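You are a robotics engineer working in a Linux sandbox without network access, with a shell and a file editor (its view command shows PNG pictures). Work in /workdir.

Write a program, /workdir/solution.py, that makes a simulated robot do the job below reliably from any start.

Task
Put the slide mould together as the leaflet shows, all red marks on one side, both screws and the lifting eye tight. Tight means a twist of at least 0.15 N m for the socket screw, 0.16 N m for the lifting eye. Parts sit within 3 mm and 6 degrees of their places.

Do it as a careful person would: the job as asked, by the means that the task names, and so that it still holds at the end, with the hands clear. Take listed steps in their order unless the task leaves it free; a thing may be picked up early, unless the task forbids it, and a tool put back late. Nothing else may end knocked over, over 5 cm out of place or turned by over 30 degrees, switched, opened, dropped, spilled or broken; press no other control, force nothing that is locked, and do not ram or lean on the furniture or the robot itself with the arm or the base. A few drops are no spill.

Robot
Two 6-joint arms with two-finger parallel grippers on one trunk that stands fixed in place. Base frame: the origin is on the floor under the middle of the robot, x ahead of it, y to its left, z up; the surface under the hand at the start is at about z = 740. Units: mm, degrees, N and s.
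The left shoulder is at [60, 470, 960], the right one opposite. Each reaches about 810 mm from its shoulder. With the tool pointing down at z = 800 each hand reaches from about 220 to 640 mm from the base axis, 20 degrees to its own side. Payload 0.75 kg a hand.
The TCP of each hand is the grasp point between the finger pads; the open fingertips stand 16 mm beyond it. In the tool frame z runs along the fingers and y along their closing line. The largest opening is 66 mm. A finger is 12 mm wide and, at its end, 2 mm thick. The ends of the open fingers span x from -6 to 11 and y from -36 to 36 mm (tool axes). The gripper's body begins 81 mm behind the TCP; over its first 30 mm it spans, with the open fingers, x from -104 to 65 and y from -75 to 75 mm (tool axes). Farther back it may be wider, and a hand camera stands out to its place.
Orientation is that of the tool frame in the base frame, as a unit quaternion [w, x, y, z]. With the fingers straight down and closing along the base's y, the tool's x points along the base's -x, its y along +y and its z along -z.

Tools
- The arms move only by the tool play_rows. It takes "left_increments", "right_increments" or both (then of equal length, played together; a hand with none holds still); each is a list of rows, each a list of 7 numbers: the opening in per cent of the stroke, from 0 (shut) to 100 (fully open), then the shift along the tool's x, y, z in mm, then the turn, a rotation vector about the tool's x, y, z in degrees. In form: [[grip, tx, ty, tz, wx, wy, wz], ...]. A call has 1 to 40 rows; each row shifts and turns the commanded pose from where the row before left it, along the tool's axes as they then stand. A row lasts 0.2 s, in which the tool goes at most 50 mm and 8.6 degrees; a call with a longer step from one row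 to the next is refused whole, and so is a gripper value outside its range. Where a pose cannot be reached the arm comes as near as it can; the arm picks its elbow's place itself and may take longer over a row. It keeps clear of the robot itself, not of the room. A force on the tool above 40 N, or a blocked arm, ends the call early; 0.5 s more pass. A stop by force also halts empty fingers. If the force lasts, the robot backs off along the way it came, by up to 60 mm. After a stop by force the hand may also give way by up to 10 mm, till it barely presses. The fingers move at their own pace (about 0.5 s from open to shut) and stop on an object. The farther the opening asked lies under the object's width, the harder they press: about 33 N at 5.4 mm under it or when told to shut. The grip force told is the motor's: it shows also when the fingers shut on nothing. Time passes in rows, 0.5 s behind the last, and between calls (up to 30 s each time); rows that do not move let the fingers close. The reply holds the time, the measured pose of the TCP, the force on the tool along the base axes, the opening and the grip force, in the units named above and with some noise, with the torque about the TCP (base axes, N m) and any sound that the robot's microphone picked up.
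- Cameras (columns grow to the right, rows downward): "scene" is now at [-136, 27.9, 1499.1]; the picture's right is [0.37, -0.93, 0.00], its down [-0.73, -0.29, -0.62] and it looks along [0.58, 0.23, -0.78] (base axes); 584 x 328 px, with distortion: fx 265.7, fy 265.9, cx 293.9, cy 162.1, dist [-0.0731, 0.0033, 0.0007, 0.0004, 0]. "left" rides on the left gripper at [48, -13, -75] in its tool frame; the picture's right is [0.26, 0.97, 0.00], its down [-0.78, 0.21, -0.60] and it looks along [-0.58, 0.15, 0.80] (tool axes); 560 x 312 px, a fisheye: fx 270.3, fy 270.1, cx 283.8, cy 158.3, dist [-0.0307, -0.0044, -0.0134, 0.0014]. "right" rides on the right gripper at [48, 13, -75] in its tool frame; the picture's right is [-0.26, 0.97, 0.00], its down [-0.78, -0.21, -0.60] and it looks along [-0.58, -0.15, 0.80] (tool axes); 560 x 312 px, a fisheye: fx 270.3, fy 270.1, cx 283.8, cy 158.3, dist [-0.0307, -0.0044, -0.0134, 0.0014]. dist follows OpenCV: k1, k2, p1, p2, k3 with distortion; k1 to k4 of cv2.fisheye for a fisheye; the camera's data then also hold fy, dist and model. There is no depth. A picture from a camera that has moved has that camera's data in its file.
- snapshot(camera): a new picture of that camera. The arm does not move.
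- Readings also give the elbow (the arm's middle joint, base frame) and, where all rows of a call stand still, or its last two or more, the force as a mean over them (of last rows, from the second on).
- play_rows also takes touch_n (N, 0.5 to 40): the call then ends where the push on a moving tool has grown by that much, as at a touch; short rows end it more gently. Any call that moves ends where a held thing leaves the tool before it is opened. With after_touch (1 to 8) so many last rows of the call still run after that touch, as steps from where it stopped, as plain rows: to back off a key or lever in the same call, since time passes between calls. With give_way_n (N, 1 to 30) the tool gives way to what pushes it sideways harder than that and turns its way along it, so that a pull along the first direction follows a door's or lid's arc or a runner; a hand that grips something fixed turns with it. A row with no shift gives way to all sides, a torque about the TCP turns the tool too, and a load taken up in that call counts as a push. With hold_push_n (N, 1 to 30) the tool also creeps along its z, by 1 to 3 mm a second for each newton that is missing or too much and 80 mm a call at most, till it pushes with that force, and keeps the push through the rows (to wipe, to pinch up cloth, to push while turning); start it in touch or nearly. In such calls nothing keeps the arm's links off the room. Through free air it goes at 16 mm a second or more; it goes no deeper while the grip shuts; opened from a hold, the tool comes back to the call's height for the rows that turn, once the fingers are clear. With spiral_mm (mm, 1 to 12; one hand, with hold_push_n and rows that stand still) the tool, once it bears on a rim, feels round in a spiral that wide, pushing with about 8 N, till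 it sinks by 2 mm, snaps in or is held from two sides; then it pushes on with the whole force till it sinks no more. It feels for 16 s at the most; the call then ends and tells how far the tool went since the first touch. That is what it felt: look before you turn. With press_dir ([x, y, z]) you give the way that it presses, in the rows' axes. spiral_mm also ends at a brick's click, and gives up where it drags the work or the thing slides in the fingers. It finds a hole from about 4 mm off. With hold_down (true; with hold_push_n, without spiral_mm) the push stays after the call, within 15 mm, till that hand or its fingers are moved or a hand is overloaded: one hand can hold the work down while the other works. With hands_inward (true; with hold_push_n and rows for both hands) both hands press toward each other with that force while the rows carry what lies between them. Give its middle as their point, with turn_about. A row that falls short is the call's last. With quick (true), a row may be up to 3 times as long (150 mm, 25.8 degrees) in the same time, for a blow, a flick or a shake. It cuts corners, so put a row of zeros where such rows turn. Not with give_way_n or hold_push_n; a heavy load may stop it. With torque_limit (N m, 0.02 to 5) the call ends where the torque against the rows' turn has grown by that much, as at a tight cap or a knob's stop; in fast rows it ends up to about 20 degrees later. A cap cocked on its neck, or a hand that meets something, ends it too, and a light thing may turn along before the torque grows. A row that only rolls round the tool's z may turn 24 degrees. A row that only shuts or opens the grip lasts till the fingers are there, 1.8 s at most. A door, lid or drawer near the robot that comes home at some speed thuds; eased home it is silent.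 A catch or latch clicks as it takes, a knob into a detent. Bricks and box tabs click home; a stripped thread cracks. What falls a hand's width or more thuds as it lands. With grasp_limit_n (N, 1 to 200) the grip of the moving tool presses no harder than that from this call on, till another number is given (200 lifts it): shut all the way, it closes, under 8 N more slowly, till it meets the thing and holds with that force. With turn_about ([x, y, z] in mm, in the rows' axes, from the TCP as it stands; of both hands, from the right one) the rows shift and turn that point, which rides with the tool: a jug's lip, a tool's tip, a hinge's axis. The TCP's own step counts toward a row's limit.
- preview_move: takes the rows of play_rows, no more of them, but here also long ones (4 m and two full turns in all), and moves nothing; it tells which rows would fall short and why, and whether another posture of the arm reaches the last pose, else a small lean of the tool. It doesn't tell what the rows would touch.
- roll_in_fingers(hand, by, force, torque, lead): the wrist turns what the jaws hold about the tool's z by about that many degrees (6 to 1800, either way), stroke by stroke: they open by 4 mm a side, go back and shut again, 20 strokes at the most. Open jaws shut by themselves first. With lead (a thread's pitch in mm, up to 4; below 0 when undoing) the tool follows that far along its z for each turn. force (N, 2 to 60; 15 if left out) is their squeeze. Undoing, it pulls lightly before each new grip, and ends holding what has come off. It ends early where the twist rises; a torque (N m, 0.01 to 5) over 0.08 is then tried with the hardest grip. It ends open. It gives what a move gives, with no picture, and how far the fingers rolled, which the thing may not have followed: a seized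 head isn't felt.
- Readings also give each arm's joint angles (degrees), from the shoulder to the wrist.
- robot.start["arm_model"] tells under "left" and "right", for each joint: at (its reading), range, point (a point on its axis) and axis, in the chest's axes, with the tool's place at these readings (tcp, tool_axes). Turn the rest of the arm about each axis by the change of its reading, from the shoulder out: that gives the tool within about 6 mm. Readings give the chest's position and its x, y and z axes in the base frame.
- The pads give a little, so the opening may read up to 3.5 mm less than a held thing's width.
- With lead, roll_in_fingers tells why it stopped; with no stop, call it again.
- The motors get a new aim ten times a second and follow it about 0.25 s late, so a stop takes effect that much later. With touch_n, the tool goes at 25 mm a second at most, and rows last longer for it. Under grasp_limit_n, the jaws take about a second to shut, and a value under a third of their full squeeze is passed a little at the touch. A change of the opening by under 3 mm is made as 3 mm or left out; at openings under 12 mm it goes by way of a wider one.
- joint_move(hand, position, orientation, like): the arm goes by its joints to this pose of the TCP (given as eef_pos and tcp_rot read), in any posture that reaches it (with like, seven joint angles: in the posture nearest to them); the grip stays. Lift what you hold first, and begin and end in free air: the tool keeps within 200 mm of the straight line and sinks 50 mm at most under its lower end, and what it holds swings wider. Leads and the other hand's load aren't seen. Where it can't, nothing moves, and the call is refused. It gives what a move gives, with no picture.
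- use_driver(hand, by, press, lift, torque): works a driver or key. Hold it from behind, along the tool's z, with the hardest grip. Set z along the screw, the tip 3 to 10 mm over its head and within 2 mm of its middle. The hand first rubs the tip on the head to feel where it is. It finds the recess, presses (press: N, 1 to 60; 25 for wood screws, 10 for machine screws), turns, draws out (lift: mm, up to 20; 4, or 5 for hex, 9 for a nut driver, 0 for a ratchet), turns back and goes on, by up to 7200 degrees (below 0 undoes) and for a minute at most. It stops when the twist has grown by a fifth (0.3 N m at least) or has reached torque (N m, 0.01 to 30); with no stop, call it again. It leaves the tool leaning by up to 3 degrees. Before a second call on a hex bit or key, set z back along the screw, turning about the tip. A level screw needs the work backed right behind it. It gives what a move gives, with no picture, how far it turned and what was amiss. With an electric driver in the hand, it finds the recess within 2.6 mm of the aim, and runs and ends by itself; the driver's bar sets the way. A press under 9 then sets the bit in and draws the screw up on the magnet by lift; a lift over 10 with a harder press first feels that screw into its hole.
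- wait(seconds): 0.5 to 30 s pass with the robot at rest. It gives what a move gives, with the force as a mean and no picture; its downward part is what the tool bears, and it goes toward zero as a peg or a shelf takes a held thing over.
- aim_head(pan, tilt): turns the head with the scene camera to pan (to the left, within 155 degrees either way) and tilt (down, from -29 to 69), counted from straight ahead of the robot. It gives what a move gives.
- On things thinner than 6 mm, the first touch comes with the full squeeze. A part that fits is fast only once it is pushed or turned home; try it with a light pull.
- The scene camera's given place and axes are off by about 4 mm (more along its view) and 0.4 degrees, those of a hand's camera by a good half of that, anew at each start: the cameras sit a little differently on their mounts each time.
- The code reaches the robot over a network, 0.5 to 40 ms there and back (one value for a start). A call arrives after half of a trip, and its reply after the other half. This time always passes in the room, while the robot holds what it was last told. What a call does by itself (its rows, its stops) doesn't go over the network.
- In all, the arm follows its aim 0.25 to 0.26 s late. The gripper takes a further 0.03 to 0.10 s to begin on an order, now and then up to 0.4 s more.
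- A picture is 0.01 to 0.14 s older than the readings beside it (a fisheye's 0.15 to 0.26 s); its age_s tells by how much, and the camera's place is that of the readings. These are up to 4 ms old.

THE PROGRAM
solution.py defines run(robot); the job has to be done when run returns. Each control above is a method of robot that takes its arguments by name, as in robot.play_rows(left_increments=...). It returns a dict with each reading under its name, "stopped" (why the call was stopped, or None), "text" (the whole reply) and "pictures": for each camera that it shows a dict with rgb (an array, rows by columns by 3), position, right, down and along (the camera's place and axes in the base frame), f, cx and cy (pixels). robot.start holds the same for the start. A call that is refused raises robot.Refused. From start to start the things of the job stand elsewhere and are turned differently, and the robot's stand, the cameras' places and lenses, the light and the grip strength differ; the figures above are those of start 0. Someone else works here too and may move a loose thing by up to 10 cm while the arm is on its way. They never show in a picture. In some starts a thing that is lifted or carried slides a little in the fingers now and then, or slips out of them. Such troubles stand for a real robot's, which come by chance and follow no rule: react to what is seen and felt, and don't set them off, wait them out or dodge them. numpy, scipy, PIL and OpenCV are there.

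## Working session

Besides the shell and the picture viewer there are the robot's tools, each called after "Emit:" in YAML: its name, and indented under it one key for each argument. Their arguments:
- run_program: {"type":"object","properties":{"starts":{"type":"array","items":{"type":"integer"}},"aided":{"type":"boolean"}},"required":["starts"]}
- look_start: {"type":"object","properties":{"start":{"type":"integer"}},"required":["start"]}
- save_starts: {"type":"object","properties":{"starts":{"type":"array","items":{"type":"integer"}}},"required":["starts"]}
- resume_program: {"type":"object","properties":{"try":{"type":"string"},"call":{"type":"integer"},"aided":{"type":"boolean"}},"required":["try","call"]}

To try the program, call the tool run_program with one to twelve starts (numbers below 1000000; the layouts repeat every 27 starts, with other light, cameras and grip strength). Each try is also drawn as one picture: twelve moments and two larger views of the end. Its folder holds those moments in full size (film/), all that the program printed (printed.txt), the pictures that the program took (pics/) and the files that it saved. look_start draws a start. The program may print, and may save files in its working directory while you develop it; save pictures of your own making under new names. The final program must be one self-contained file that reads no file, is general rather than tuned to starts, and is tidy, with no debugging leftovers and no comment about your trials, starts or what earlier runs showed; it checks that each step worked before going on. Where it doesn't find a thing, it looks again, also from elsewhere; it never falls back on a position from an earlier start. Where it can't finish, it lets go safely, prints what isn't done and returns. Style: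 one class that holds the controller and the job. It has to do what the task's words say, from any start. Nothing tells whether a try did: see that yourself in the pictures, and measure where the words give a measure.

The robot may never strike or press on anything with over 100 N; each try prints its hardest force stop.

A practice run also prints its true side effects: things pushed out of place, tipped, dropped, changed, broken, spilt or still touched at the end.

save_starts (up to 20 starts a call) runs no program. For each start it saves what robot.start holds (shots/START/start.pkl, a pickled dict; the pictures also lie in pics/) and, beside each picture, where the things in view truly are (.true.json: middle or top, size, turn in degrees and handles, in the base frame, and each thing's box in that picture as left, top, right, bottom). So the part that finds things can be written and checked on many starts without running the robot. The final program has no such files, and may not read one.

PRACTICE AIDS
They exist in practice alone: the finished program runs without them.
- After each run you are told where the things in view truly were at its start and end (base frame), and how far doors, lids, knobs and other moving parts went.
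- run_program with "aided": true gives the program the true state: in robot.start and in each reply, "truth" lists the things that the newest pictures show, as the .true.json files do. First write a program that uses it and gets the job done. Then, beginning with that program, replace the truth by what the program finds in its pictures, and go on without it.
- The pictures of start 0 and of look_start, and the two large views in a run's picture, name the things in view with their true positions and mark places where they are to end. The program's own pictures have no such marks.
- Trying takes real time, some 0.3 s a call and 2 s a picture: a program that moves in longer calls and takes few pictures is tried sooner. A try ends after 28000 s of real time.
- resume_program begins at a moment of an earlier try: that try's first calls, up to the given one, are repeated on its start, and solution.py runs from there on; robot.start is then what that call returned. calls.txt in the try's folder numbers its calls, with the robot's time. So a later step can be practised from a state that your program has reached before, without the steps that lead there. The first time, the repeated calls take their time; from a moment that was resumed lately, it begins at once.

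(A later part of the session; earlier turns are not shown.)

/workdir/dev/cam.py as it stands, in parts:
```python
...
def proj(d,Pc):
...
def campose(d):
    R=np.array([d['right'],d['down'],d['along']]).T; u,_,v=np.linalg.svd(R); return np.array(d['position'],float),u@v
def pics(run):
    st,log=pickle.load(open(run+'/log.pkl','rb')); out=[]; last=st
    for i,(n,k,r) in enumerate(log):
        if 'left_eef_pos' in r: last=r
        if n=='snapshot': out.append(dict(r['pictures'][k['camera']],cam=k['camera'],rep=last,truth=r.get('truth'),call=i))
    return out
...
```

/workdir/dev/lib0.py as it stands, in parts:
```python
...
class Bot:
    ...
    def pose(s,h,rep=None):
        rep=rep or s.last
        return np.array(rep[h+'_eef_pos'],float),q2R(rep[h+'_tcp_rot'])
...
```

View /workdir/v/a.png

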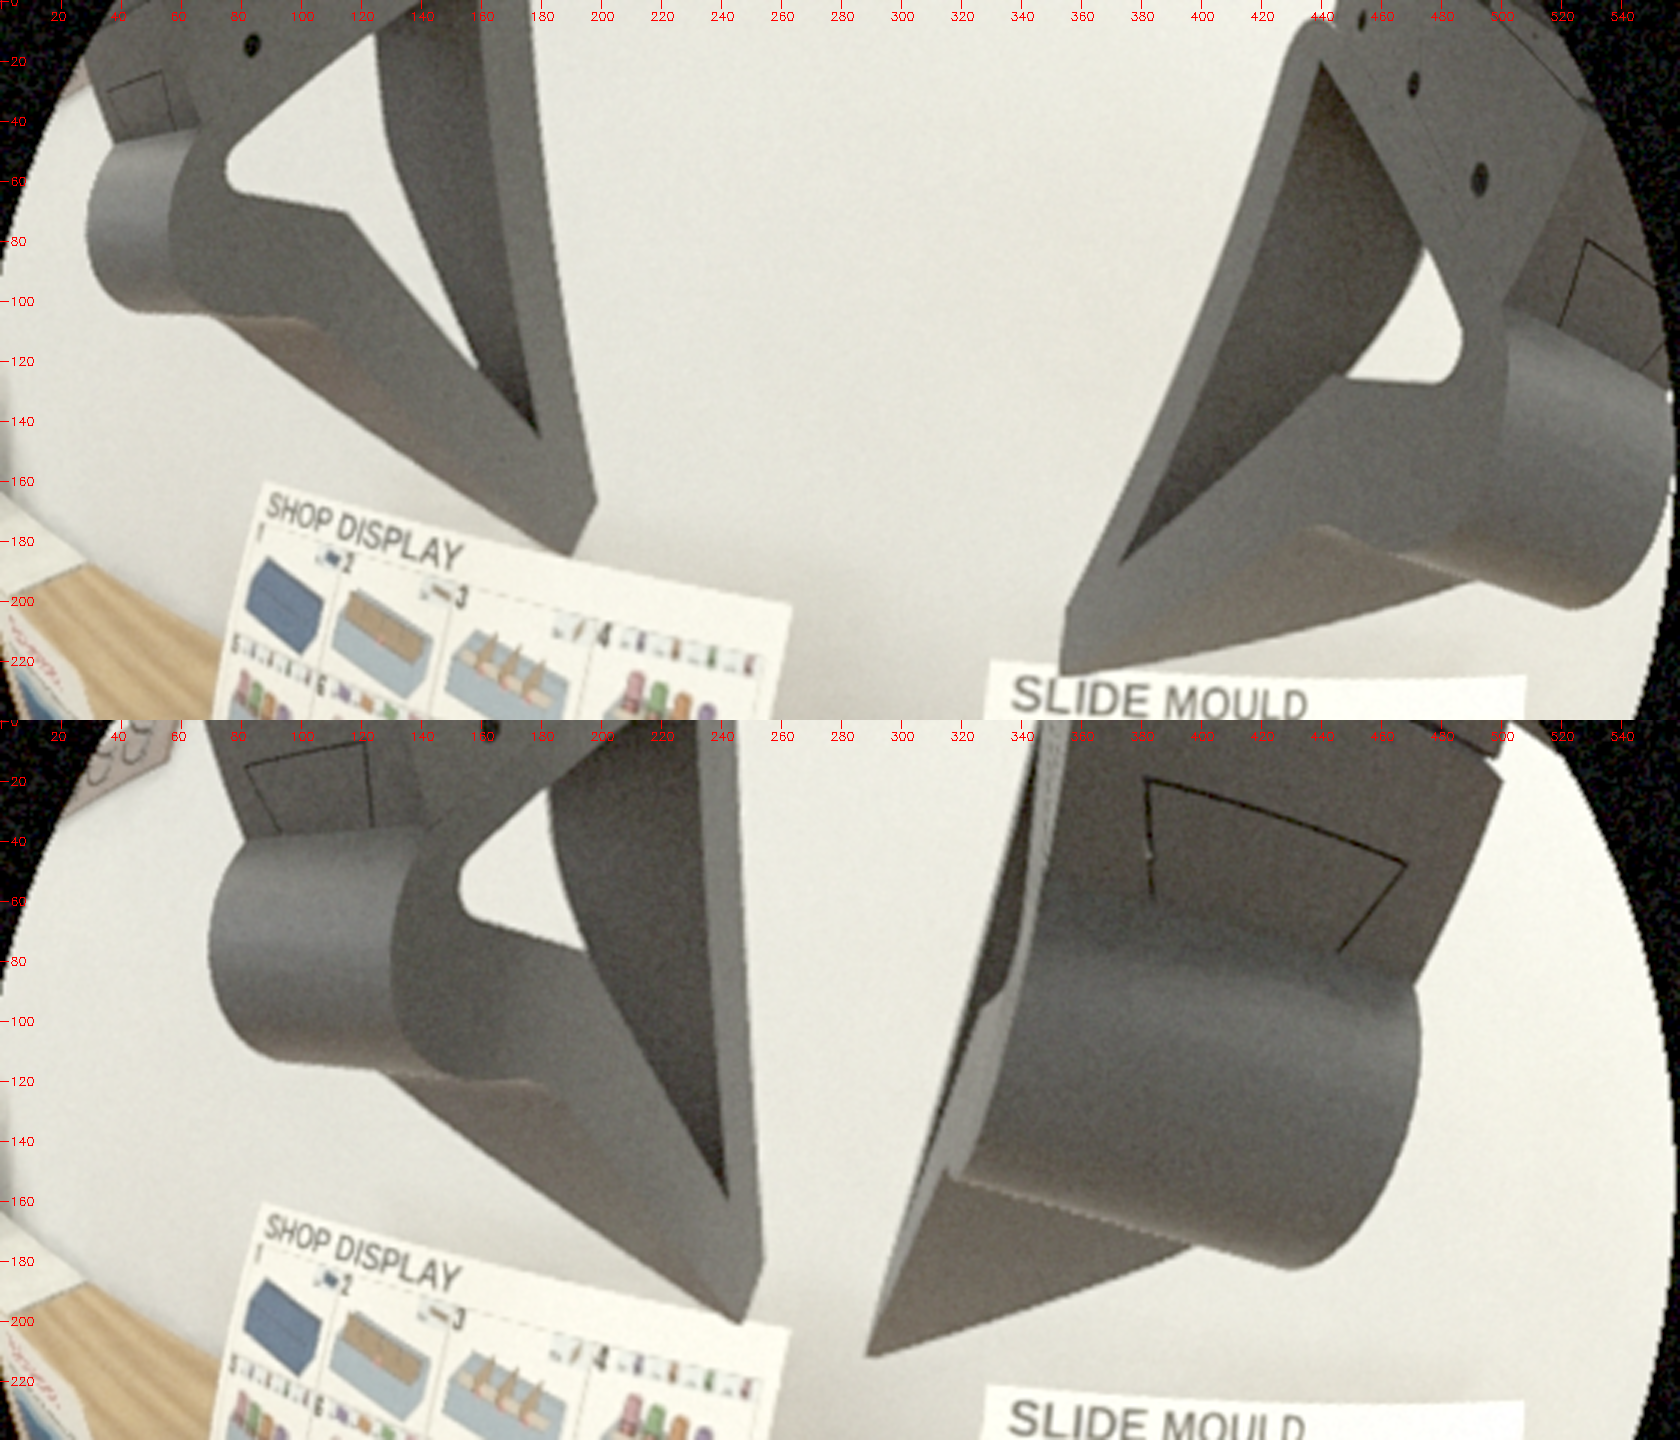

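```bash
cd /workdir; cat > dev/fing0.py <<'EOF'
import sys; sys.path.insert(0,'dev')
from cam import *
exec(open('dev/lib0.py').read())
P=pics('runs/007_start0'); d=P[2]
pc=np.array([47.7,-13.2,-74.5]);Rc=np.array([[0.2562, 0.9666, 0.0005], [-0.7753, 0.2058, -0.5971], [-0.5773, 0.1526, 0.8022]]).T
def pr(V,o,s): 
    V=np.array(V,float);W=V.copy();W[...,1]=s*(V[...,1]+o/2);uv=proj(d,(W-pc)@Rc);return (np.array([559,311])-uv)*3+1
obs={'A':[(571,555),(1061,676),(742,603),(867,637)],'B':[(598,500),(1066,607),(764,540),None],'C':[(540,437),(1122,562),(727,477),None],'D':[(347,212),(1335,375),None,(985,285)],'E':[(310,320),(1320,527),(560,365),(947,448)],
'cylbot':[(140,312),(1575,610),(290,341),(1295,550)],'cylout':[(87,215),(1670,470),(209,230),(1421,335)],'cyltop':[(114,142),(1668,385),(246,122),(1413,265)],'cyltopin':[(197,127),(1505,303),(428,107),(1040,180)],'blk':[None,(1590,105),None,(1502,60)],'rect':[(160,72),(1587,240),(366,22),(1146,58)]}
for k,o in obs.items():
    def f(V): return np.concatenate([pr(V,op,s)-x for x,(op,s) in zip(o,[(66,1),(66,-1),(16.4,1),(16.4,-1)]) if x])
    r=least_squares(f,[0,0,-20.]);print(k,r.x,r.fun.round(0))
EOF
python3 dev/fing0.py
```

```text
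A [ 7.32 -0.52 15.38] [-1.  2.  4.  0.  5.  2.  1. -2.]
B [-1.76 -0.92 14.58] [-0. -0.  6.  1.  7.  2.]
C [ 1.3   1.21 -2.71] [-0. -2.  7.  3.  8.  3.]
D [  9.32   4.68 -42.12] [ 5. -4.  6.  1. -3.  3.]
E [ 18.25   4.42 -37.42] [ 3.  1.  4.  1.  0.  2. -1. -3.]
cylbot [ 23.83  24.11 -41.99] [ 0. -3. -4.  2. -2. -2. -0.  1.]
cylout [ 23.59  23.19 -55.77] [ -1. -21.   9.  13.   9. -46. -11.  32.]
cyltop [ 18.27  24.16 -57.48] [ 0. -2.  6. 13.  9. -8.  0. -2.]
cyltopin [ 18.94   6.34 -57.29] [  2.   2.  12.  16.  15.   3.   2. -13.]
blk [-84.91  91.84 -49.96] [-4.  6.  3. -5.]
rect [ 18.58   9.45 -63.01] [ 0. -3. 12. 10. 12. -5. -1.  0.]
```

```bash
cd /workdir; mkdir -p src; cat > src/a_geom.py <<'EOF'
import cv2
import numpy as np
from scipy.interpolate import CubicSpline
from scipy.optimize import least_squares
from scipy.spatial import ConvexHull
from scipy.spatial.transform import Rotation

# ---------------------------------------------------------------- frames

X, Y, Z = np.eye(3)


def turn(vector):
    """Rotation matrix of a rotation vector in degrees."""
    return cv2.Rodrigues(np.radians(np.asarray(vector, float)))[0]


def turn_of(matrix):
    """Rotation vector, in degrees, of a rotation matrix or a frame."""
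    return Rotation.from_matrix(matrix[:3, :3]).as_rotvec(degrees=True)


def frame(place=(0, 0, 0), axes=None):
    out = np.eye(4)
    out[:3, 3] = place
    if axes is not None:
        out[:3, :3] = axes
    return out


def flat(x, y, z, yaw=0.0):
    """An upright frame."""
    return frame((x, y, z), turn(Z * yaw))


def inverse(pose):
    return frame(-pose[:3, :3].T @ pose[:3, 3], pose[:3, :3].T)


def carry(pose, points):
    return np.asarray(points, float) @ pose[:3, :3].T + pose[:3, 3]


def moved(pose, step):
    """The frame after a shift (mm) and a turn (degrees) along its own axes."""
    return pose @ frame(step[:3], turn(step[3:]))


def step_between(start, end):
    gap = inverse(start) @ end
    return np.r_[gap[:3, 3], turn_of(gap)]


def shifted(pose, shift):
    return frame(pose[:3, 3] + shift, pose[:3, :3])


def heading(vector):
    return float(np.degrees(np.arctan2(vector[1], vector[0])))


def yaw_of(pose):
    return heading(pose[:2, 0])


def wrap(angle):
    return (angle + 180) % 360 - 180


def unit(vector):
    return vector / (np.linalg.norm(vector, axis=-1, keepdims=True) + 1e-12)


def angle_between(a, b):
    return float(np.degrees(np.arccos(np.clip(unit(a) @ unit(b), -1, 1))))


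# ---------------------------------------------------------------- shapes

def circle(x, y, radius, count=20):
    angles = np.arange(count) * 2 * np.pi / count
    return np.c_[x + radius * np.cos(angles), y + radius * np.sin(angles)]


def box(x0, x1, y0, y1):
    return np.array([(x0, y0), (x1, y0), (x1, y1), (x0, y1)], float)


def lifted(outline, z):
    return np.c_[outline, np.full(len(outline), float(z))]


def planes_of(points):
    """Bounding planes (outward normal, offset) of the convex hull of points."""
    return np.unique(ConvexHull(points).equations.round(4), axis=0)


def blocked(eye, points, planes, margin):
    """Which sight lines from eye to the points pass through a convex solid grown by margin."""
    start = planes[:, :3] @ eye + planes[:, 3] - margin
    slope = (points - eye) @ planes[:, :3].T
    slope[np.abs(slope) < 1e-9] = 1e-9
    crossing = -start / slope
    enter = np.where(slope < 0, crossing, 0).max(1)
    leave = np.where(slope > 0, crossing, 1).min(1)
    return enter < leave


class Shape:
    """The edges by which a thing shows in a picture, and the solids by which it hides others."""

    def __init__(self):
        self.edges = np.zeros((0, 13))      # point, tangent, normals of both faces, shade
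        self.rods = []                      # upright round surfaces: x, y, radius and height at both ends
        self.solids = []

    def line(self, outline, z, kind='top', gap=5.0, shade=0):
        """Adds a closed counter-clockwise outline. shade: +1 if darker inside, -1 if lighter."""
        for a, b in zip(outline, np.roll(outline, -1, 0)):
            length = np.linalg.norm(b - a)
            count = max(1, int(round(length / gap)))
            along = np.r_[(b - a) / length, 0]
            side = np.cross(along, Z)
            faces = {'top': (Z, side), 'mark': (Z, Z), 'foot': (side, side)}[kind]
            points = lifted(a + (b - a) * ((np.arange(count) + 0.5) / count)[:, None], z)
            rest = np.tile(np.r_[along, faces[0], faces[1], shade], (count, 1))
            self.edges = np.vstack([self.edges, np.c_[points, rest]])

    def ring(self, x, y, z, radius, kind='mark', shade=0):
        count = int(np.clip(3 * radius, 12, 30))
        self.line(circle(x, y, radius / np.cos(np.pi / count), count), z, kind, 99, shade)

    def block(self, outline, z0, z1, gap=5.0, solid=True):
        self.line(outline, z1, 'top', gap)
        self.line(outline, z0, 'foot', 2 * gap)
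        if solid:
            self.solid(outline, z0, z1)

    def solid(self, outline, z0, z1):
        self.solids.append(planes_of(np.vstack([lifted(outline, z0), lifted(outline, z1)])))

    def rod(self, x, y, radius, z0, z1, top_radius=None, top=True, foot=True):
        top_radius = top_radius or radius
        self.rods.append((x, y, radius, z0, top_radius, z1))
        self.solids.append(planes_of(np.vstack([lifted(circle(x, y, radius, 12), z0),
                                                lifted(circle(x, y, top_radius, 12), z1)])))
        if top:
            self.ring(x, y, z1, top_radius, 'top')
        if foot:
            self.ring(x, y, z0, radius, 'foot')

    def facing(self, eye):
        """Points, tangents and shades of the edges that face an eye given in the shape's frame."""
        sight = unit(eye - self.edges[:, :3])
        front = np.maximum((sight * self.edges[:, 6:9]).sum(1), (sight * self.edges[:, 9:12]).sum(1)) > 0.12
        rows = [self.edges[front][:, [0, 1, 2, 3, 4, 5, 12]]]
        for x, y, r0, z0, r1, z1 in self.rods:
            reach = np.hypot(eye[0] - x, eye[1] - y)
            cosine = (r0 + (r1 - r0) * (eye[2] - z0) / (z1 - z0)) / max(reach, 1e-6)
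            if abs(cosine) > 0.8:
                continue
            count = max(2, int((z1 - z0) / 2))
            share = ((np.arange(count) + 0.5) / count)[:, None]
            for sign in (-1, 1):
                angle = np.arctan2(eye[1] - y, eye[0] - x) + sign * np.arccos(cosine)
                a = np.array([x + r0 * np.cos(angle), y + r0 * np.sin(angle), z0])
                b = np.array([x + r1 * np.cos(angle), y + r1 * np.sin(angle), z1])
                rows.append(np.c_[a + (b - a) * share, np.tile(np.r_[unit(b - a), 0], (count, 1))])
        return np.vstack(rows)


EOF
cat > src/c_vision.py <<'EOF'
# ---------------------------------------------------------------- pictures

class Body:
    """A shape at a pose, with the spread (mm, degrees, own axes) of that pose."""

    def __init__(self, shape, pose, spread=(0,) * 6, use=True):
        self.shape, self.pose, self.spread, self.use = shape, pose, np.array(spread, float), use
        self.score = 0.0
        self.seen = 0


class View:
    """One picture with its camera, and the fitting of shapes to its edges."""

    def __init__(self, data):
        self.data = data
        self.rgb = np.asarray(data['rgb'])
        axes = np.array([data['right'], data['down'], data['along']], float).T
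        self.pose = frame(data['position'], Rotation.from_matrix(axes).as_matrix())
        self.fisheye = data['model'] == 'fisheye'
        self.screens = []                   # convex solids, in the camera's frame, that hide what lies behind
        level = cv2.GaussianBlur(np.sqrt(self.rgb.astype(np.float32) + 8) * 12, (0, 0), 0.7)
        self.slopes = [cv2.Sobel(level, cv2.CV_32F, 1 - i, i, scale=0.125) for i in (0, 1)]
        self.maps = None

    def project(self, points):
        """Pixels of points in the camera's frame."""
        data, k = self.data, self.data['dist']
        x, y, z = points[..., 0], points[..., 1], points[..., 2]
        if self.fisheye:
            radius = np.hypot(x, y) + 1e-9
            angle = np.arctan2(radius, z)
            t = np.minimum(angle, 1.2) ** 2
            scale = angle * (1 + t * (k[0] + t * (k[1] + t * (k[2] + t * k[3])))) / radius
            u, v = x * scale, y * scale
        else:
            x, y = x / np.maximum(z, 1), y / np.maximum(z, 1)
            t = np.minimum(x * x + y * y, 3)
            scale = 1 + t * (k[0] + t * (k[1] + t * k[4]))
            u = x * scale + 2 * k[2] * x * y + k[3] * (t + 2 * x * x)
            v = y * scale + 2 * k[3] * x * y + k[2] * (t + 2 * y * y)
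        return np.stack([u * data['f'] + data['cx'], v * data['fy'] + data['cy']], -1)

    def inside(self, pixels, border=3):
        height, width = self.rgb.shape[:2]
        u, v = pixels[..., 0], pixels[..., 1]
        good = (u > border) & (u < width - 1 - border) & (v > border) & (v < height - 1 - border)
        if self.fisheye:
            good &= np.hypot(u - self.data['cx'], v - self.data['cy']) < 0.95 * self.data['f']
        return good

    def colours(self, points):
        """The picture's colours at a grid of points in the base frame."""
        pixels = self.project(carry(inverse(self.pose), points)).astype(np.float32)
        return cv2.remap(self.rgb, pixels[..., 0], pixels[..., 1], cv2.INTER_CUBIC).astype(np.float32)

    def clear(self, points, bodies=(), own=None):
        """Which points of the base frame are in the picture and not hidden."""
        local = carry(inverse(self.pose), points)
        good = self.inside(self.project(local))
        for planes in self.screens:
            good &= ~blocked(np.zeros(3), local, planes, 0)
        for body in bodies:
            back = inverse(body.pose)
            eye, there = carry(back, self.pose[:3, 3]), carry(back, points)
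            there = there + 0.8 * unit(eye - there)
            for planes in body.shape.solids:
                good &= ~blocked(eye, there, planes, -0.35 if body is own else 0)
        return good

    def visible(self, body, bodies):
        edges = body.shape.facing(carry(inverse(body.pose), self.pose[:3, 3]))
        return edges[self.clear(carry(body.pose, edges[:, :3]), bodies, body)]

    def trace(self, pose, edges):
        """Camera-frame points, pixels and unit normals in the picture of a body's edges."""
        local = inverse(self.pose) @ pose
        points = carry(local, edges[:, :3])
        pixels = self.project(points)
        along = unit(self.project(points + 0.1 * edges[:, 3:6] @ local[:3, :3].T) - pixels)
        return points, pixels, np.c_[-along[:, 1], along[:, 0]]

    def match(self, pixels, normals, shades, width):
        """Offset along each normal, and strength (0 to 1), of the best edge within about width pixels."""
        reach = int(np.ceil(2 * width + 1.5))
        steps = np.arange(-reach, reach + 0.1, 0.5)
        grid = (pixels[:, None] + steps[:, None] * normals[:, None]).astype(np.float32)
        gx, gy = (cv2.remap(s, grid[..., 0], grid[..., 1], cv2.INTER_CUBIC) for s in self.slopes)
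        nx, ny = normals[:, 0, None, None], normals[:, 1, None, None]
        across, along = gx * nx + gy * ny, gy * nx - gx * ny
        power = np.sqrt((across ** 2).mean(2))
        strength = np.clip(power - 0.8 * np.sqrt((along ** 2).mean(2)) - 0.8, 0, None)
        strength = strength / (strength + 2.5) * (across.sum(2) * shades[:, None] >= 0)
        left, middle, right = power[:, :-2], power[:, 1:-1], power[:, 2:]
        peak = (middle > left) & (middle >= right)
        offsets = steps[1:-1] + 0.25 * (right - left) / np.maximum(2 * middle - left - right, 1e-6) * peak
        strength = strength[:, 1:-1] * peak
        best = (strength * np.exp(-0.5 * (offsets / width) ** 2)).argmax(1)
        rows = np.arange(len(best))
        return offsets[rows, best], strength[rows, best]

    def fit(self, bodies, spread=(0,) * 6, widths=(4, 3, 2, 1.5, 1, 0.8, 0.7), pivot=None):
        """Moves the bodies and the camera, each within its spread, till edges and picture agree.

        The camera turns about pivot, a frame given in the camera's own. Returns the share of edges found."""
        pivot = np.eye(4) if pivot is None else pivot
        used = [body for body in bodies if body.use]
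        spreads = np.concatenate([spread] + [body.spread for body in used])
        free = spreads > 0
        total = np.zeros(len(spreads))
        for index, width in enumerate(widths):
            if index % 3 == 0:
                edges = [self.visible(body, bodies) for body in used]
            normal = np.diag(1 / np.where(free, spreads, 1) ** 2)
            pull = -normal @ total
            for slot, (body, rows) in enumerate(zip(used, edges), 1):
                body.seen, body.score = len(rows), 0.0
                if not len(rows):
                    continue
                points, pixels, normals = self.trace(body.pose, rows)
                offsets, strength = self.match(pixels, normals, rows[:, 6], width)
                body.score = float(np.mean(np.minimum(1, 2 * strength) * np.exp(-0.5 * (offsets / 0.8) ** 2)))
                weights = strength / (1 + (offsets / (0.7 * width)) ** 2) ** 2 / (0.8 * width + 0.2) ** 2
                gain = np.stack([((self.project(points + 0.05 * axis) - pixels) * normals).sum(1) / 0.05
                                 for axis in np.eye(3)], 1)
                own = gain @ self.pose[:3, :3].T @ body.pose[:3, :3]
                eye = gain @ pivot[:3, :3]
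                jacobian = np.zeros((len(rows), len(total)))
                jacobian[:, :6] = -np.c_[eye, np.radians(np.cross(carry(inverse(pivot), points), eye))]
                jacobian[:, 6 * slot:6 * slot + 6] = np.c_[own, np.radians(np.cross(rows[:, :3], own))]
                jacobian *= free
                normal += jacobian.T @ (jacobian * weights[:, None])
                pull += jacobian.T @ (weights * offsets)
            step = np.linalg.solve(normal, pull) * free
            total += step
            self.pose = moved(self.pose @ pivot, step[:6]) @ inverse(pivot)
            for slot, body in enumerate(used, 1):
                body.pose = moved(body.pose, step[6 * slot:6 * slot + 6])
        self.normal = normal
        return sum(body.score * body.seen for body in used) / max(1, sum(body.seen for body in used))

    def edge_maps(self):
        """Edge strength in eight directions, thinned and then spread for a coarse search."""
        if self.maps is None:
            gx, gy = self.slopes
            xx, xy, yy = (gx * gx).mean(2), (gx * gy).mean(2), (gy * gy).mean(2)
            angle = 0.5 * np.arctan2(2 * xy, xx - yy)
            power = np.sqrt(np.hypot(xx - yy, 2 * xy))
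            v, u = np.indices(power.shape, np.float32)
            for sign in (-1, 1):
                beside = cv2.remap(power, u + sign * np.cos(angle), v + sign * np.sin(angle), cv2.INTER_LINEAR)
                power = power * (power >= beside)
            power = np.clip(power - 1.2, 0, None)
            power = power / (power + 2.5)
            self.maps = []
            for index in range(8):
                layer = (power * np.cos(angle - index * np.pi / 8) ** 8).astype(np.float32)
                layer = cv2.GaussianBlur(cv2.dilate(layer, np.ones((3, 3))), (0, 0), 1.2)
                self.maps.append(layer - 0.7 * cv2.blur(layer, (21, 21)))
            self.maps = np.array(self.maps)
        return self.maps

    def search(self, body, bodies, reach, yaws, count=4):
        """The most promising poses of a body within reach (mm) in its own plane, turned by one of yaws."""
        maps = self.edge_maps()
        pitch = 1.6 * np.linalg.norm(body.pose[:3, 3] - self.pose[:3, 3]) / self.data['f']
        pitch = max(pitch, reach / 28)
        span = np.arange(-int(reach / pitch), int(reach / pitch) + 1) * pitch
        shifts = np.stack([*np.meshgrid(span, span), np.zeros((len(span),) * 2)], -1).reshape(-1, 3)
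        others = [other for other in bodies if other is not body]
        found = []
        for yaw in yaws:
            trial = Body(body.shape, moved(body.pose, np.r_[0, 0, 0, 0, 0, yaw]))
            edges = self.visible(trial, others + [trial])
            if len(edges) < 6:
                continue
            edges = edges[np.linspace(0, len(edges) - 1, min(len(edges), 130)).astype(int)]
            points, _, normals = self.trace(trial.pose, edges)
            layer = np.round(np.arctan2(normals[:, 1], normals[:, 0]) * 8 / np.pi).astype(int) % 8
            pixels = self.project(points + (shifts @ trial.pose[:3, :3].T @ self.pose[:3, :3])[:, None])
            good = self.inside(pixels)
            pixels = np.round(pixels * good[..., None]).astype(int)
            scores = (maps[layer, pixels[..., 1], pixels[..., 0]] * good).mean(1).reshape(len(span), -1)
            peaks = np.flatnonzero(scores >= cv2.dilate(scores, np.ones((5, 5))))
            found += [(scores.flat[i], moved(trial.pose, np.r_[shifts[i], 0, 0, 0]))
                      for i in peaks[np.argsort(-scores.flat[peaks])[:count]]]
        return [pose for _, pose in sorted(found, key=lambda item: -item[0])[:count]]


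EOF
cat > dev/dbg.py <<'EOF'
import pickle,sys,glob
np.set_printoptions(precision=2,suppress=True,linewidth=170)
def pics(run):
    st,log=pickle.load(open(run+'/log.pkl','rb')); out=[]; last=st
    for i,(n,k,r) in enumerate(log):
        if 'left_eef_pos' in r: last=r
        if n=='snapshot': out.append(dict(r['pictures'][k['camera']],cam=k['camera'],rep=last,truth=r.get('truth'),call=i))
    return out
def draw(v,bodies,s=2,gamma=0.8,crop=None):
    im=cv2.resize((255*(v.rgb/255.)**gamma).astype(np.uint8),None,fx=s,fy=s,interpolation=cv2.INTER_CUBIC)
    for b in bodies:
        e=v.visible(b,bodies)
        if not len(e): continue
        _,px,n=v.trace(b.pose,e); o,st=v.match(px,n,e[:,6],.8)
        for p,oo,ss in zip(px,o,st):
            cv2.circle(im,tuple(np.round(((p+.5)*s-.5)*16).astype(int)),16 if s<4 else 20,(0,255,0) if abs(oo)<.8 and ss>.15 else (255,0,255),-1,cv2.LINE_AA,4)
    if crop is not None:
        c=v.project(carry(inverse(v.pose),crop[0])); im=cv2.getRectSubPix(im,(crop[1]*s,crop[2]*s),tuple(map(float,(c+.5)*s)))
    return np.ascontiguousarray(im[::-1,::-1]) if v.fisheye else im
def sheet(ims,cols,name='v/a.png',labels=None):
    ims=[i.copy() for i in ims]
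    for i,l in zip(ims,labels or []): cv2.putText(i,str(l),(3,14),0,.5,(255,255,0),1)
    while len(ims)%cols: ims.append(np.zeros_like(ims[0]))
    cv2.imwrite(name,np.vstack([np.hstack(ims[i:i+cols]) for i in range(0,len(ims),cols)])[...,::-1])
def readpose(rep,h):
    q=rep[h+'_tcp_rot']; return frame(rep[h+'_eef_pos'],Rotation.from_quat([*q[1:],q[0]]).as_matrix())
EOF
cat > dev/fing1.py <<'EOF'
for f in ['src/a_geom.py','src/c_vision.py','dev/dbg.py']: exec(open(f).read())
P=pics('runs/007_start0')
def pieces(o):
    out=[]
    tip=[(7.3,0,15.6),(-2,0,15.2),(7.3,2,15.6),(-2,2,15.2)]
    A=tip+[(19,4.5,-40),(17,22,-42),(-12,4.5,-45),(-12,20,-45)]
    B=[(19,4.5,-40),(17,22,-42),(-12,4.5,-45),(-12,20,-45),(19,6,-80),(19,25,-80),(-18,6,-80),(-18,25,-80)]
    C=[(18.5+8.2*np.cos(a),y,-48.5+8.6*np.sin(a)) for a in np.arange(12)*np.pi/6 for y in (5,24.3)]
    for s in (1,-1):
        for V in (A,B,C):
            V=np.array(V,float);V[:,1]=s*(V[:,1]+o/2);out.append(V)
    return out
ims=[]
for i in (2,4,5,8,10,11):
    d=P[i];v=View(d);h=d['cam'];T=inverse(v.pose)@readpose(d['rep'],h)
    im=cv2.resize((255*(v.rgb/255.)**.6).astype(np.uint8),None,fx=1.5,fy=1.5)
    for V in pieces(d['rep'][h+'_opening']):
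        c=carry(T,V);n=c/c[:,2:];hull=n[ConvexHull(n[:,:2]).vertices]
        L=np.vstack([np.linspace(unit(a),unit(b),12) for a,b in zip(hull,np.roll(hull,-1,0))])
        cv2.polylines(im,[((v.project(L)+.5)*1.5).astype(np.int32)],True,(0,255,0))
    ims.append(im[::-1,::-1][:360])
sheet(ims,2)
EOF
python3 dev/fing1.py
```

```text
(no output)
```

View /workdir/v/a.png

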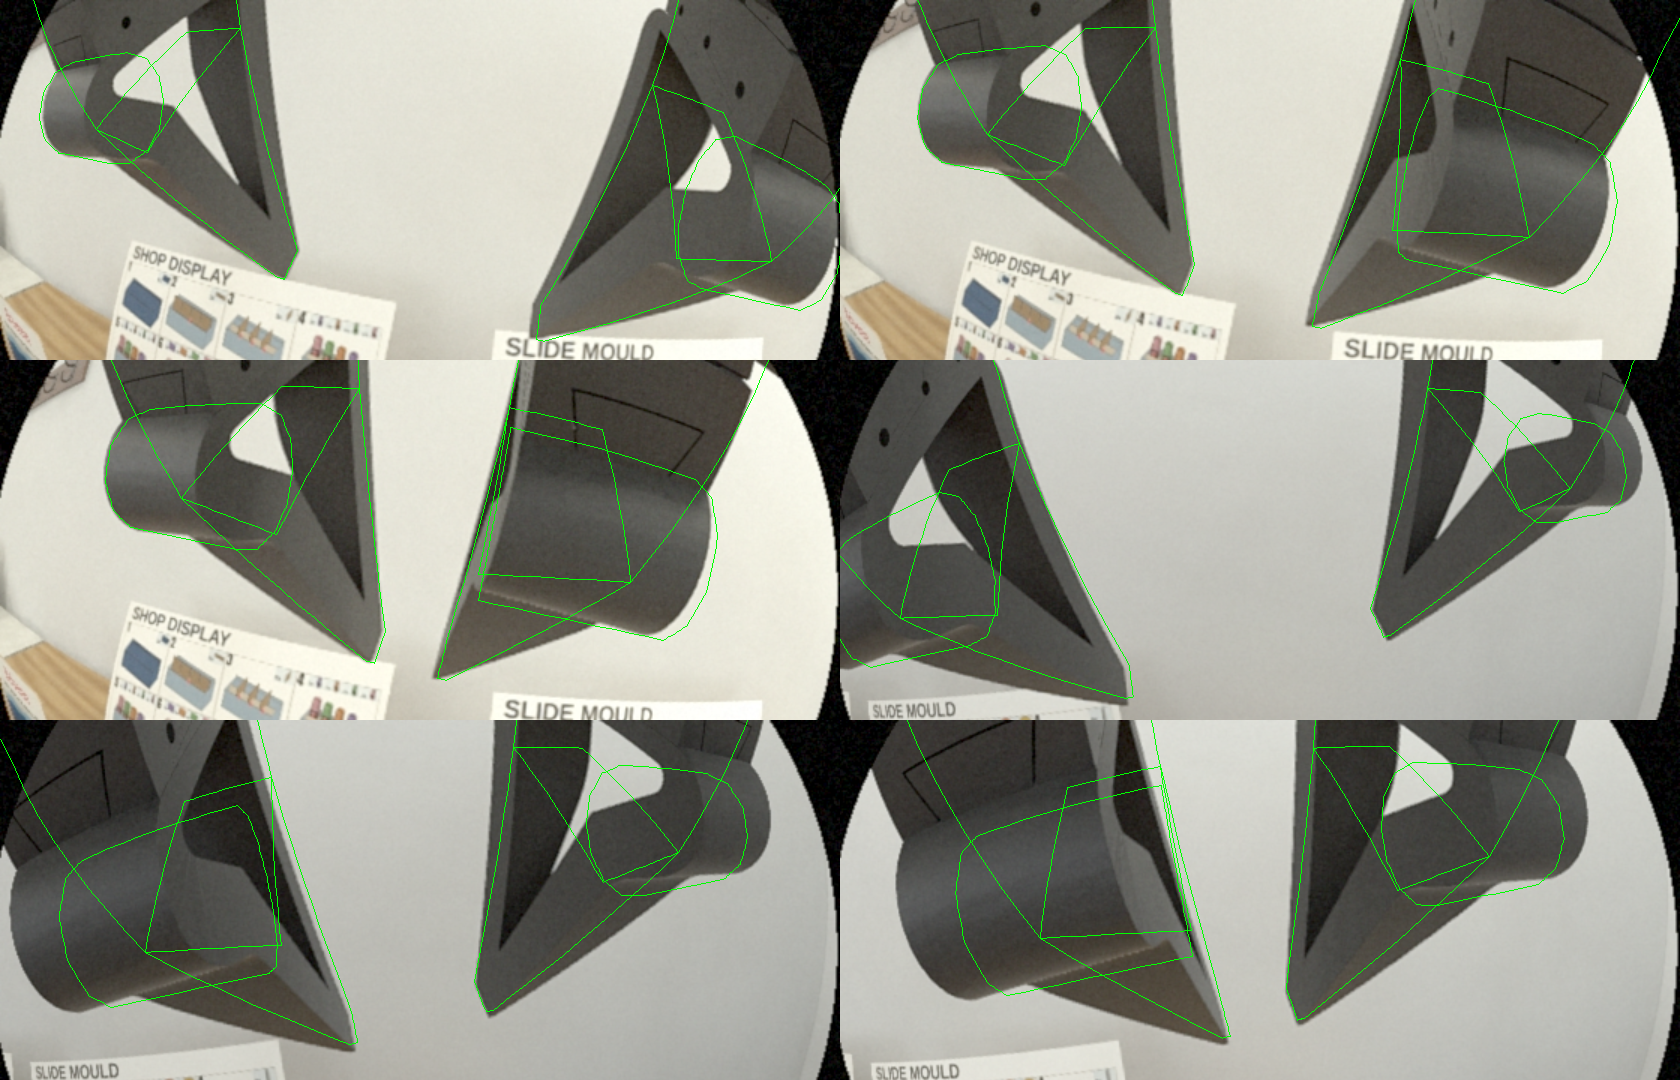

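```bash
cd /workdir; cat > dev/fing2.py <<'EOF'
for f in ['src/a_geom.py','src/c_vision.py','dev/dbg.py']: exec(open(f).read())
# params: tip front x,z ; tip back x,z ; tip inner y, tip outer y ; base: front-in(x,y) front-out(x,y) back-in(x,y) at z=-42 ; cyl cx cz rx rz y1 ; blk x,y
p0=np.array([7.3,15.6,-2,15.2,-.5,1., 19.,4.6, 17,22, -12,3.5, 18.5,-48.5,8,8,24, 19,25])
def pieces(p,o):
    tip=[(p[0],p[4],p[1]),(p[2],p[4],p[3]),(p[0],p[5],p[1]),(p[2],p[5],p[3])]
    A=tip+[(p[6],p[7],-42),(p[8],p[9],-42),(p[10],p[11],-42),(p[10],20,-42)]
    C=[(p[12]+p[14]*np.cos(a),y,p[13]+p[15]*np.sin(a)) for a in np.arange(24)*np.pi/12 for y in (5,p[16])]
    k=(-75-p[3])/(-42-p[3]); far=np.array(tip[1])+(np.array(A[6])-tip[1])*k
    B=[A[6],A[7],far,(far[0],20,-75),(p[17],p[18],-75),(p[17],6,-75),(p[17],p[18],-55),(p[17],6,-55)]
    out=[]
    for s in (1,-1):
        for V in (A,C,B):
            V=np.array(V,float);V[:,1]=s*(V[:,1]+o/2);out.append(V)
    return out
def samples(p,o,v,T):
    pcs=pieces(p,o);off=np.cumsum([0]+[len(V) for V in pcs]);eye=inverse(T)[:3,3];pl=[planes_of(V) for V in pcs];S=[]
    for k,V in enumerate(pcs):
        c=carry(T,V);c[:,2]=np.maximum(c[:,2],1e-3); 
        if k%3==2: continue
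        hv=ConvexHull(c[:,:2]/c[:,2:]).vertices
        for a,b in zip(hv,np.roll(hv,-1)):
            n=max(1,int(np.linalg.norm(V[a]-V[b])/1.5));t=(np.arange(n)+.5)/n;Q=V[a]+t[:,None]*(V[b]-V[a]);ok=v.inside(v.project(carry(T,Q)))
            for j in range(6):
                if j!=k: ok&=~blocked(eye,eye+(Q-eye)*4,pl[j],.7)
            if k%3==1: ok&=(Q[:,0]>17)
            S+=[(off[k]+a,off[k]+b,tt) for tt in t[ok]]
    S=np.array(S);return S[:,0].astype(int),S[:,1].astype(int),S[:,2:]
sets=[]
for run in ('runs/007_start0','runs/007_start4'):
    P=pics(run)
    for ids in (range(2,7),range(8,13)):
        d=P[ids[0]];v=View(d);sets.append(dict(T0=inverse(v.pose)@readpose(d['rep'],d['cam']),views=[(View(P[i]),P[i]['rep'][d['cam']+'_opening']) for i in ids]))
N=len(p0);x=np.r_[p0,np.zeros(6*len(sets))]
def Tof(x,i): return inverse(moved(inverse(sets[i]['T0']),x[N+6*i:N+6*i+6]))
for w in (14,10,7,5,3,2,1.5,1,1):
    M=[]
    for i,s in enumerate(sets):
        for v,o in s['views']:
            T=Tof(x,i);a,b,t=samples(x,o,v,T);V=np.vstack(pieces(x,o));Q=V[a]+t*(V[b]-V[a]);e=np.c_[Q,unit(V[b]-V[a])]
            _,px,n=v.trace(v.pose@T,e);off,st=v.match(px,n,np.full(len(e),-1),w);ok=st>.45
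            M.append((i,v,o,a[ok],b[ok],t[ok],(px+off[:,None]*n)[ok],n[ok]))
    def res(x):
        r=[(x[:N]-p0)/(2 if w<8 else .3),x[N:]/np.tile([2,2,3,.25,.25,.25],len(sets))*3]
        for i,v,o,a,b,t,px,n in M:
            V=np.vstack(pieces(x,o));r.append(((v.project(carry(Tof(x,i),V[a]+t*(V[b]-V[a])))-px)*n).sum(1)*.5)
        return np.concatenate(r)
    r=least_squares(res,x,loss='soft_l1',f_scale=w/3,max_nfev=8);x=r.x;print(w,len(r.fun),np.median(np.abs(r.fun[N+24:]))*2)
print(x[:N].round(2).tolist());print(x[N:].reshape(-1,6))
pickle.dump(x,open('dev/fing.pkl','wb'))
ims=[]
for i,v,o,a,b,t,px,n in [M[0],M[3],M[5],M[8]]:
    im=cv2.resize((255*(v.rgb/255.)**.6).astype(np.uint8),None,fx=1.5,fy=1.5);V=np.vstack(pieces(x,o));q=v.project(carry(Tof(x,i),V[a]+t*(V[b]-V[a])))
    for c,e in zip(q,((q-px)*n).sum(1)): cv2.circle(im,tuple(np.round((c+.5)*1.5-.5).astype(int)),1,(0,255,0) if abs(e)<.6 else (255,0,255),-1)
    ims.append(im[::-1,::-1][:360])
sheet(ims,2)
EOF
python3 dev/fing2.py
```

```text
14 3267 0.6106668630550054
10 3317 0.34368784270594965
7 3356 0.3144971265739809
5 3368 0.3005188013001069
3 3366 0.28019980864061206
2 3392 0.2576369197455382
1.5 3376 0.24127588132747835
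1 3335 0.21797638624286422
1 3328 0.2197960588917288
[8.17, 15.59, -1.85, 15.85, -0.05, 0.97, 19.0, 4.6, 19.99, 25.47, -22.12, 5.54, 18.47, -50.1, 8.72, 9.27, 25.34, 19.0, 25.0]
[[-0.94 -0.02 -3.71  0.07  0.05  0.12]
 [-0.98 -0.11  3.61 -0.09  0.24  0.44]
 [-0.51  1.07  1.17  0.01  0.01 -0.23]
 [-1.55  0.   -1.19 -0.01  0.01 -0.02]]
```

View /workdir/v/a.png

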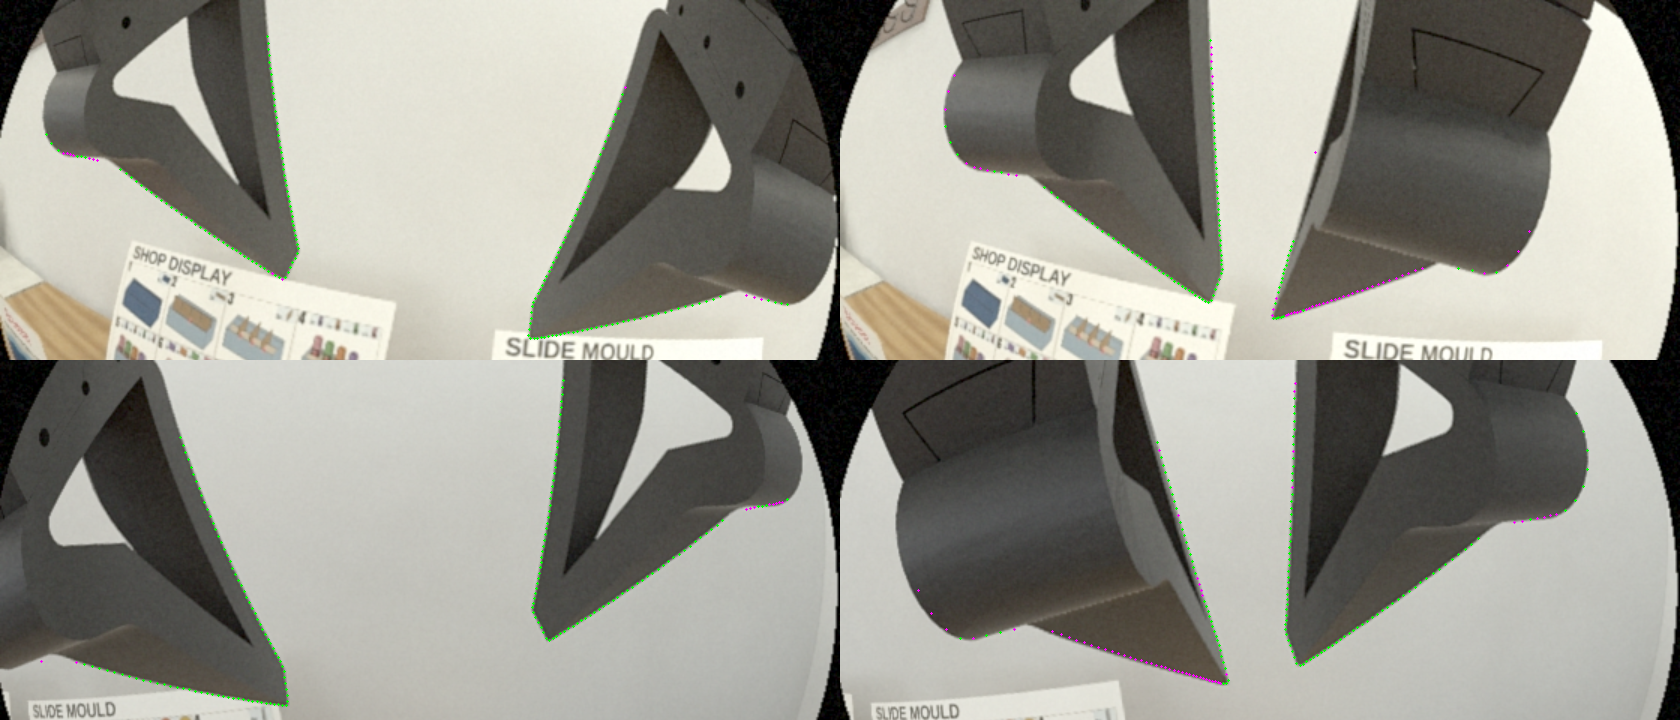

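```bash
cd /workdir; cat > src/b_shapes.py <<'EOF'
class Fingers(Shape):
    """Both fingers in the tool frame at a given opening; they show by their outline."""

    def __init__(self, opening):
        super().__init__()
        blade = [(8.17, 0, 15.6), (-1.85, 0, 15.85), (8.17, 1, 15.6), (-1.85, 1, 15.85),
                 (19, 4.6, -42), (20, 25.5, -42), (-22.1, 5.5, -42), (-22.1, 20, -42)]
        knuckle = [(18.47 + 8.72 * np.cos(a), y, -50.1 + 9.27 * np.sin(a))
                   for a in np.arange(24) * np.pi / 12 for y in (5, 25.3)]
        root = [(-22.1, 5.5, -42), (-22.1, 20, -42), (-33.7, 8.7, -75), (-33.7, 20, -75),
                (19, 25.5, -75), (19, 6, -75), (19, 25.5, -55), (19, 6, -55)]
        self.pieces = [(np.array(piece) + Y * opening / 2) * (1, side, 1)
                       for side in (1, -1) for piece in (blade, knuckle, root)]
        self.solids = [planes_of(piece) for piece in self.pieces]

    def facing(self, eye):
        ahead = unit(-eye)
        across = unit(np.cross(ahead, Y))
        rows = []
        for index in (0, 1, 3, 4):
            piece = self.pieces[index]
            image = (piece - eye) / ((piece - eye) @ ahead)[:, None]
            hull = piece[ConvexHull(np.c_[image @ across, image @ np.cross(ahead, across)]).vertices]
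            for a, b in zip(hull, np.roll(hull, -1, 0)):
                count = max(1, int(np.linalg.norm(b - a) / 1.5))
                points = a + (b - a) * ((np.arange(count) + 0.5) / count)[:, None]
                keep = points[:, 0] > (17 if index in (1, 4) else -99)
                for other, planes in enumerate(self.solids):
                    if other != index:
                        keep &= ~blocked(eye, eye + 4 * (points - eye), planes, 0.7)
                rows.append(np.c_[points, np.tile(np.r_[unit(b - a), -1], (count, 1))][keep])
        return np.vstack(rows)

    def screens(self, mount, margin=0.9):
        """The fingers' solids in the frame of a camera at mount."""
        return [np.c_[p[:, :3] @ mount[:3, :3], p[:, 3] + p[:, :3] @ mount[:3, 3] - margin] for p in self.solids]


EOF
cat >> dev/dbg.py <<'EOF'
def calib(d,rep,h,views=None):
    v=View(d);T=readpose(rep,h);m0=inverse(T)@v.pose;v.pose=m0.copy()
    b=Body(Fingers(rep[h+'_opening']),np.eye(4))
    s=v.fit([b],[2,2,3.5,.25,.25,.25],(16,12,9,6,4,3,2,1.5,1,1,.8,.8))
    return v.pose,step_between(m0,v.pose),s,m0
EOF
cat > dev/load.py <<'EOF'
import glob
for f in sorted(glob.glob('src/[a-c]_*.py'))+['dev/dbg.py']: exec(open(f).read())
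EOF
python3 - <<'EOF'
exec(open('dev/load.py').read())
for run in ('runs/007_start0','runs/007_start4'):
    P=pics(run)
    for i in (2,3,4,5,7,8,9,10,11,13):
        d=P[i];m,st,s,m0=calib(d,d['rep'],d['cam']);print(i,st,round(s,2),m[:3,3])
A={'left':[],'right':[]}
for s in range(27):
    rep=pickle.load(open(f'shots/{s}/start.pkl','rb'))
    for h in A:
        m,st,sc,m0=calib(rep['pictures'][h],rep,h);A[h].append(np.r_[st,sc,m[:3,3]-m0[:3,3],m0[:3,3],m[:3,3]])
for h in A: print(h,np.mean(A[h],0),'\n',np.std(A[h],0),np.min(A[h],0)[6])
EOF
```

```text
2 [-1.14 -0.11 -3.94  0.    0.15  0.1 ] 0.95 [ 49.53 -14.57 -77.31]
3 [-1.28 -0.15 -3.71 -0.01  0.2   0.01] 0.94 [ 49.36 -14.65 -77.24]
4 [-1.45 -0.01 -3.46  0.09  0.15 -0.04] 0.92 [ 49.19 -14.7  -77.07]
5 [-0.94  0.08 -3.24  0.05 -0.04  0.02] 0.86 [ 49.07 -14.   -76.96]
7 [-1.51  0.01 -3.94 -0.11  0.13  0.12] 0.94 [ 49.49 -14.57 -77.34]
8 [-0.77 -0.21  3.43 -0.17  0.14  0.44] 0.93 [ 46.32  12.5  -71.74]
9 [-0.35 -0.08  3.92 -0.13  0.03  0.43] 0.93 [ 46.23  12.41 -71.69]
10 [-0.36  0.13  3.95 -0.08  0.01  0.53] 0.93 [ 46.05  12.46 -71.7 ]
11 [-0.64  0.05  4.51  0.03  0.05  0.44] 0.85 [ 45.55  12.36 -70.88]
13 [-0.82 -0.41  3.59 -0.15  0.03  0.44] 0.93 [ 46.33  12.41 -71.72]
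2 [-0.7   1.12  0.63 -0.04  0.1  -0.24] 0.9 [ 46.76 -13.28 -75.1 ]
3 [-0.81  1.36  1.05  0.03  0.17 -0.24] 0.92 [ 46.56 -13.17 -74.89]
4 [-0.67  1.68  1.38  0.17  0.16 -0.22] 0.88 [ 46.41 -13.16 -74.65]
5 [-0.39  1.57  1.63  0.1  -0.01 -0.17] 0.87 [ 46.28 -12.63 -74.47]
7 [-0.9   1.48  0.58 -0.05  0.14 -0.16] 0.89 [ 46.73 -13.24 -75.01]
8 [-1.34 -0.17 -1.29 -0.11 -0.09 -0.  ] 0.94 [ 48.48  10.9  -75.36]
9 [-1.65  0.35 -1.24 -0.06 -0.08  0.09] 0.94 [ 48.26  10.98 -75.12]
10 [-1.57  0.41 -1.09  0.01 -0.14  0.11] 0.92 [ 48.11  11.03 -75.04]
11 [-1.59  0.19 -0.82  0.04 -0.08  0.08] 0.88 [ 48.04  10.56 -75.07]
13 [-1.59 -0.09 -1.32 -0.12 -0.07  0.02] 0.94 [ 48.48  10.92 -75.35]
left [ -0.26   0.61  -0.11  -0.12   0.13  -0.07   0.9   -0.48  -0.15  -0.45  47.61 -12.6  -74.55  47.13 -12.74 -75.  ] 
 [1.09 1.37 2.89 0.09 0.09 0.18 0.01 1.78 1.26 2.58 0.47 0.33 0.16 1.66 1.3  2.52] 0.8736206014274673
right [  0.04   0.54   0.3   -0.11  -0.03   0.08   0.87  -0.61  -0.12  -0.08  47.72  12.65 -74.66  47.11  12.53 -74.74] 
 [1.26 1.33 2.78 0.1  0.08 0.16 0.02 1.8  1.31 2.47 0.63 0.65 0.14 1.71 1.1  2.44] 0.8305101641578602
```

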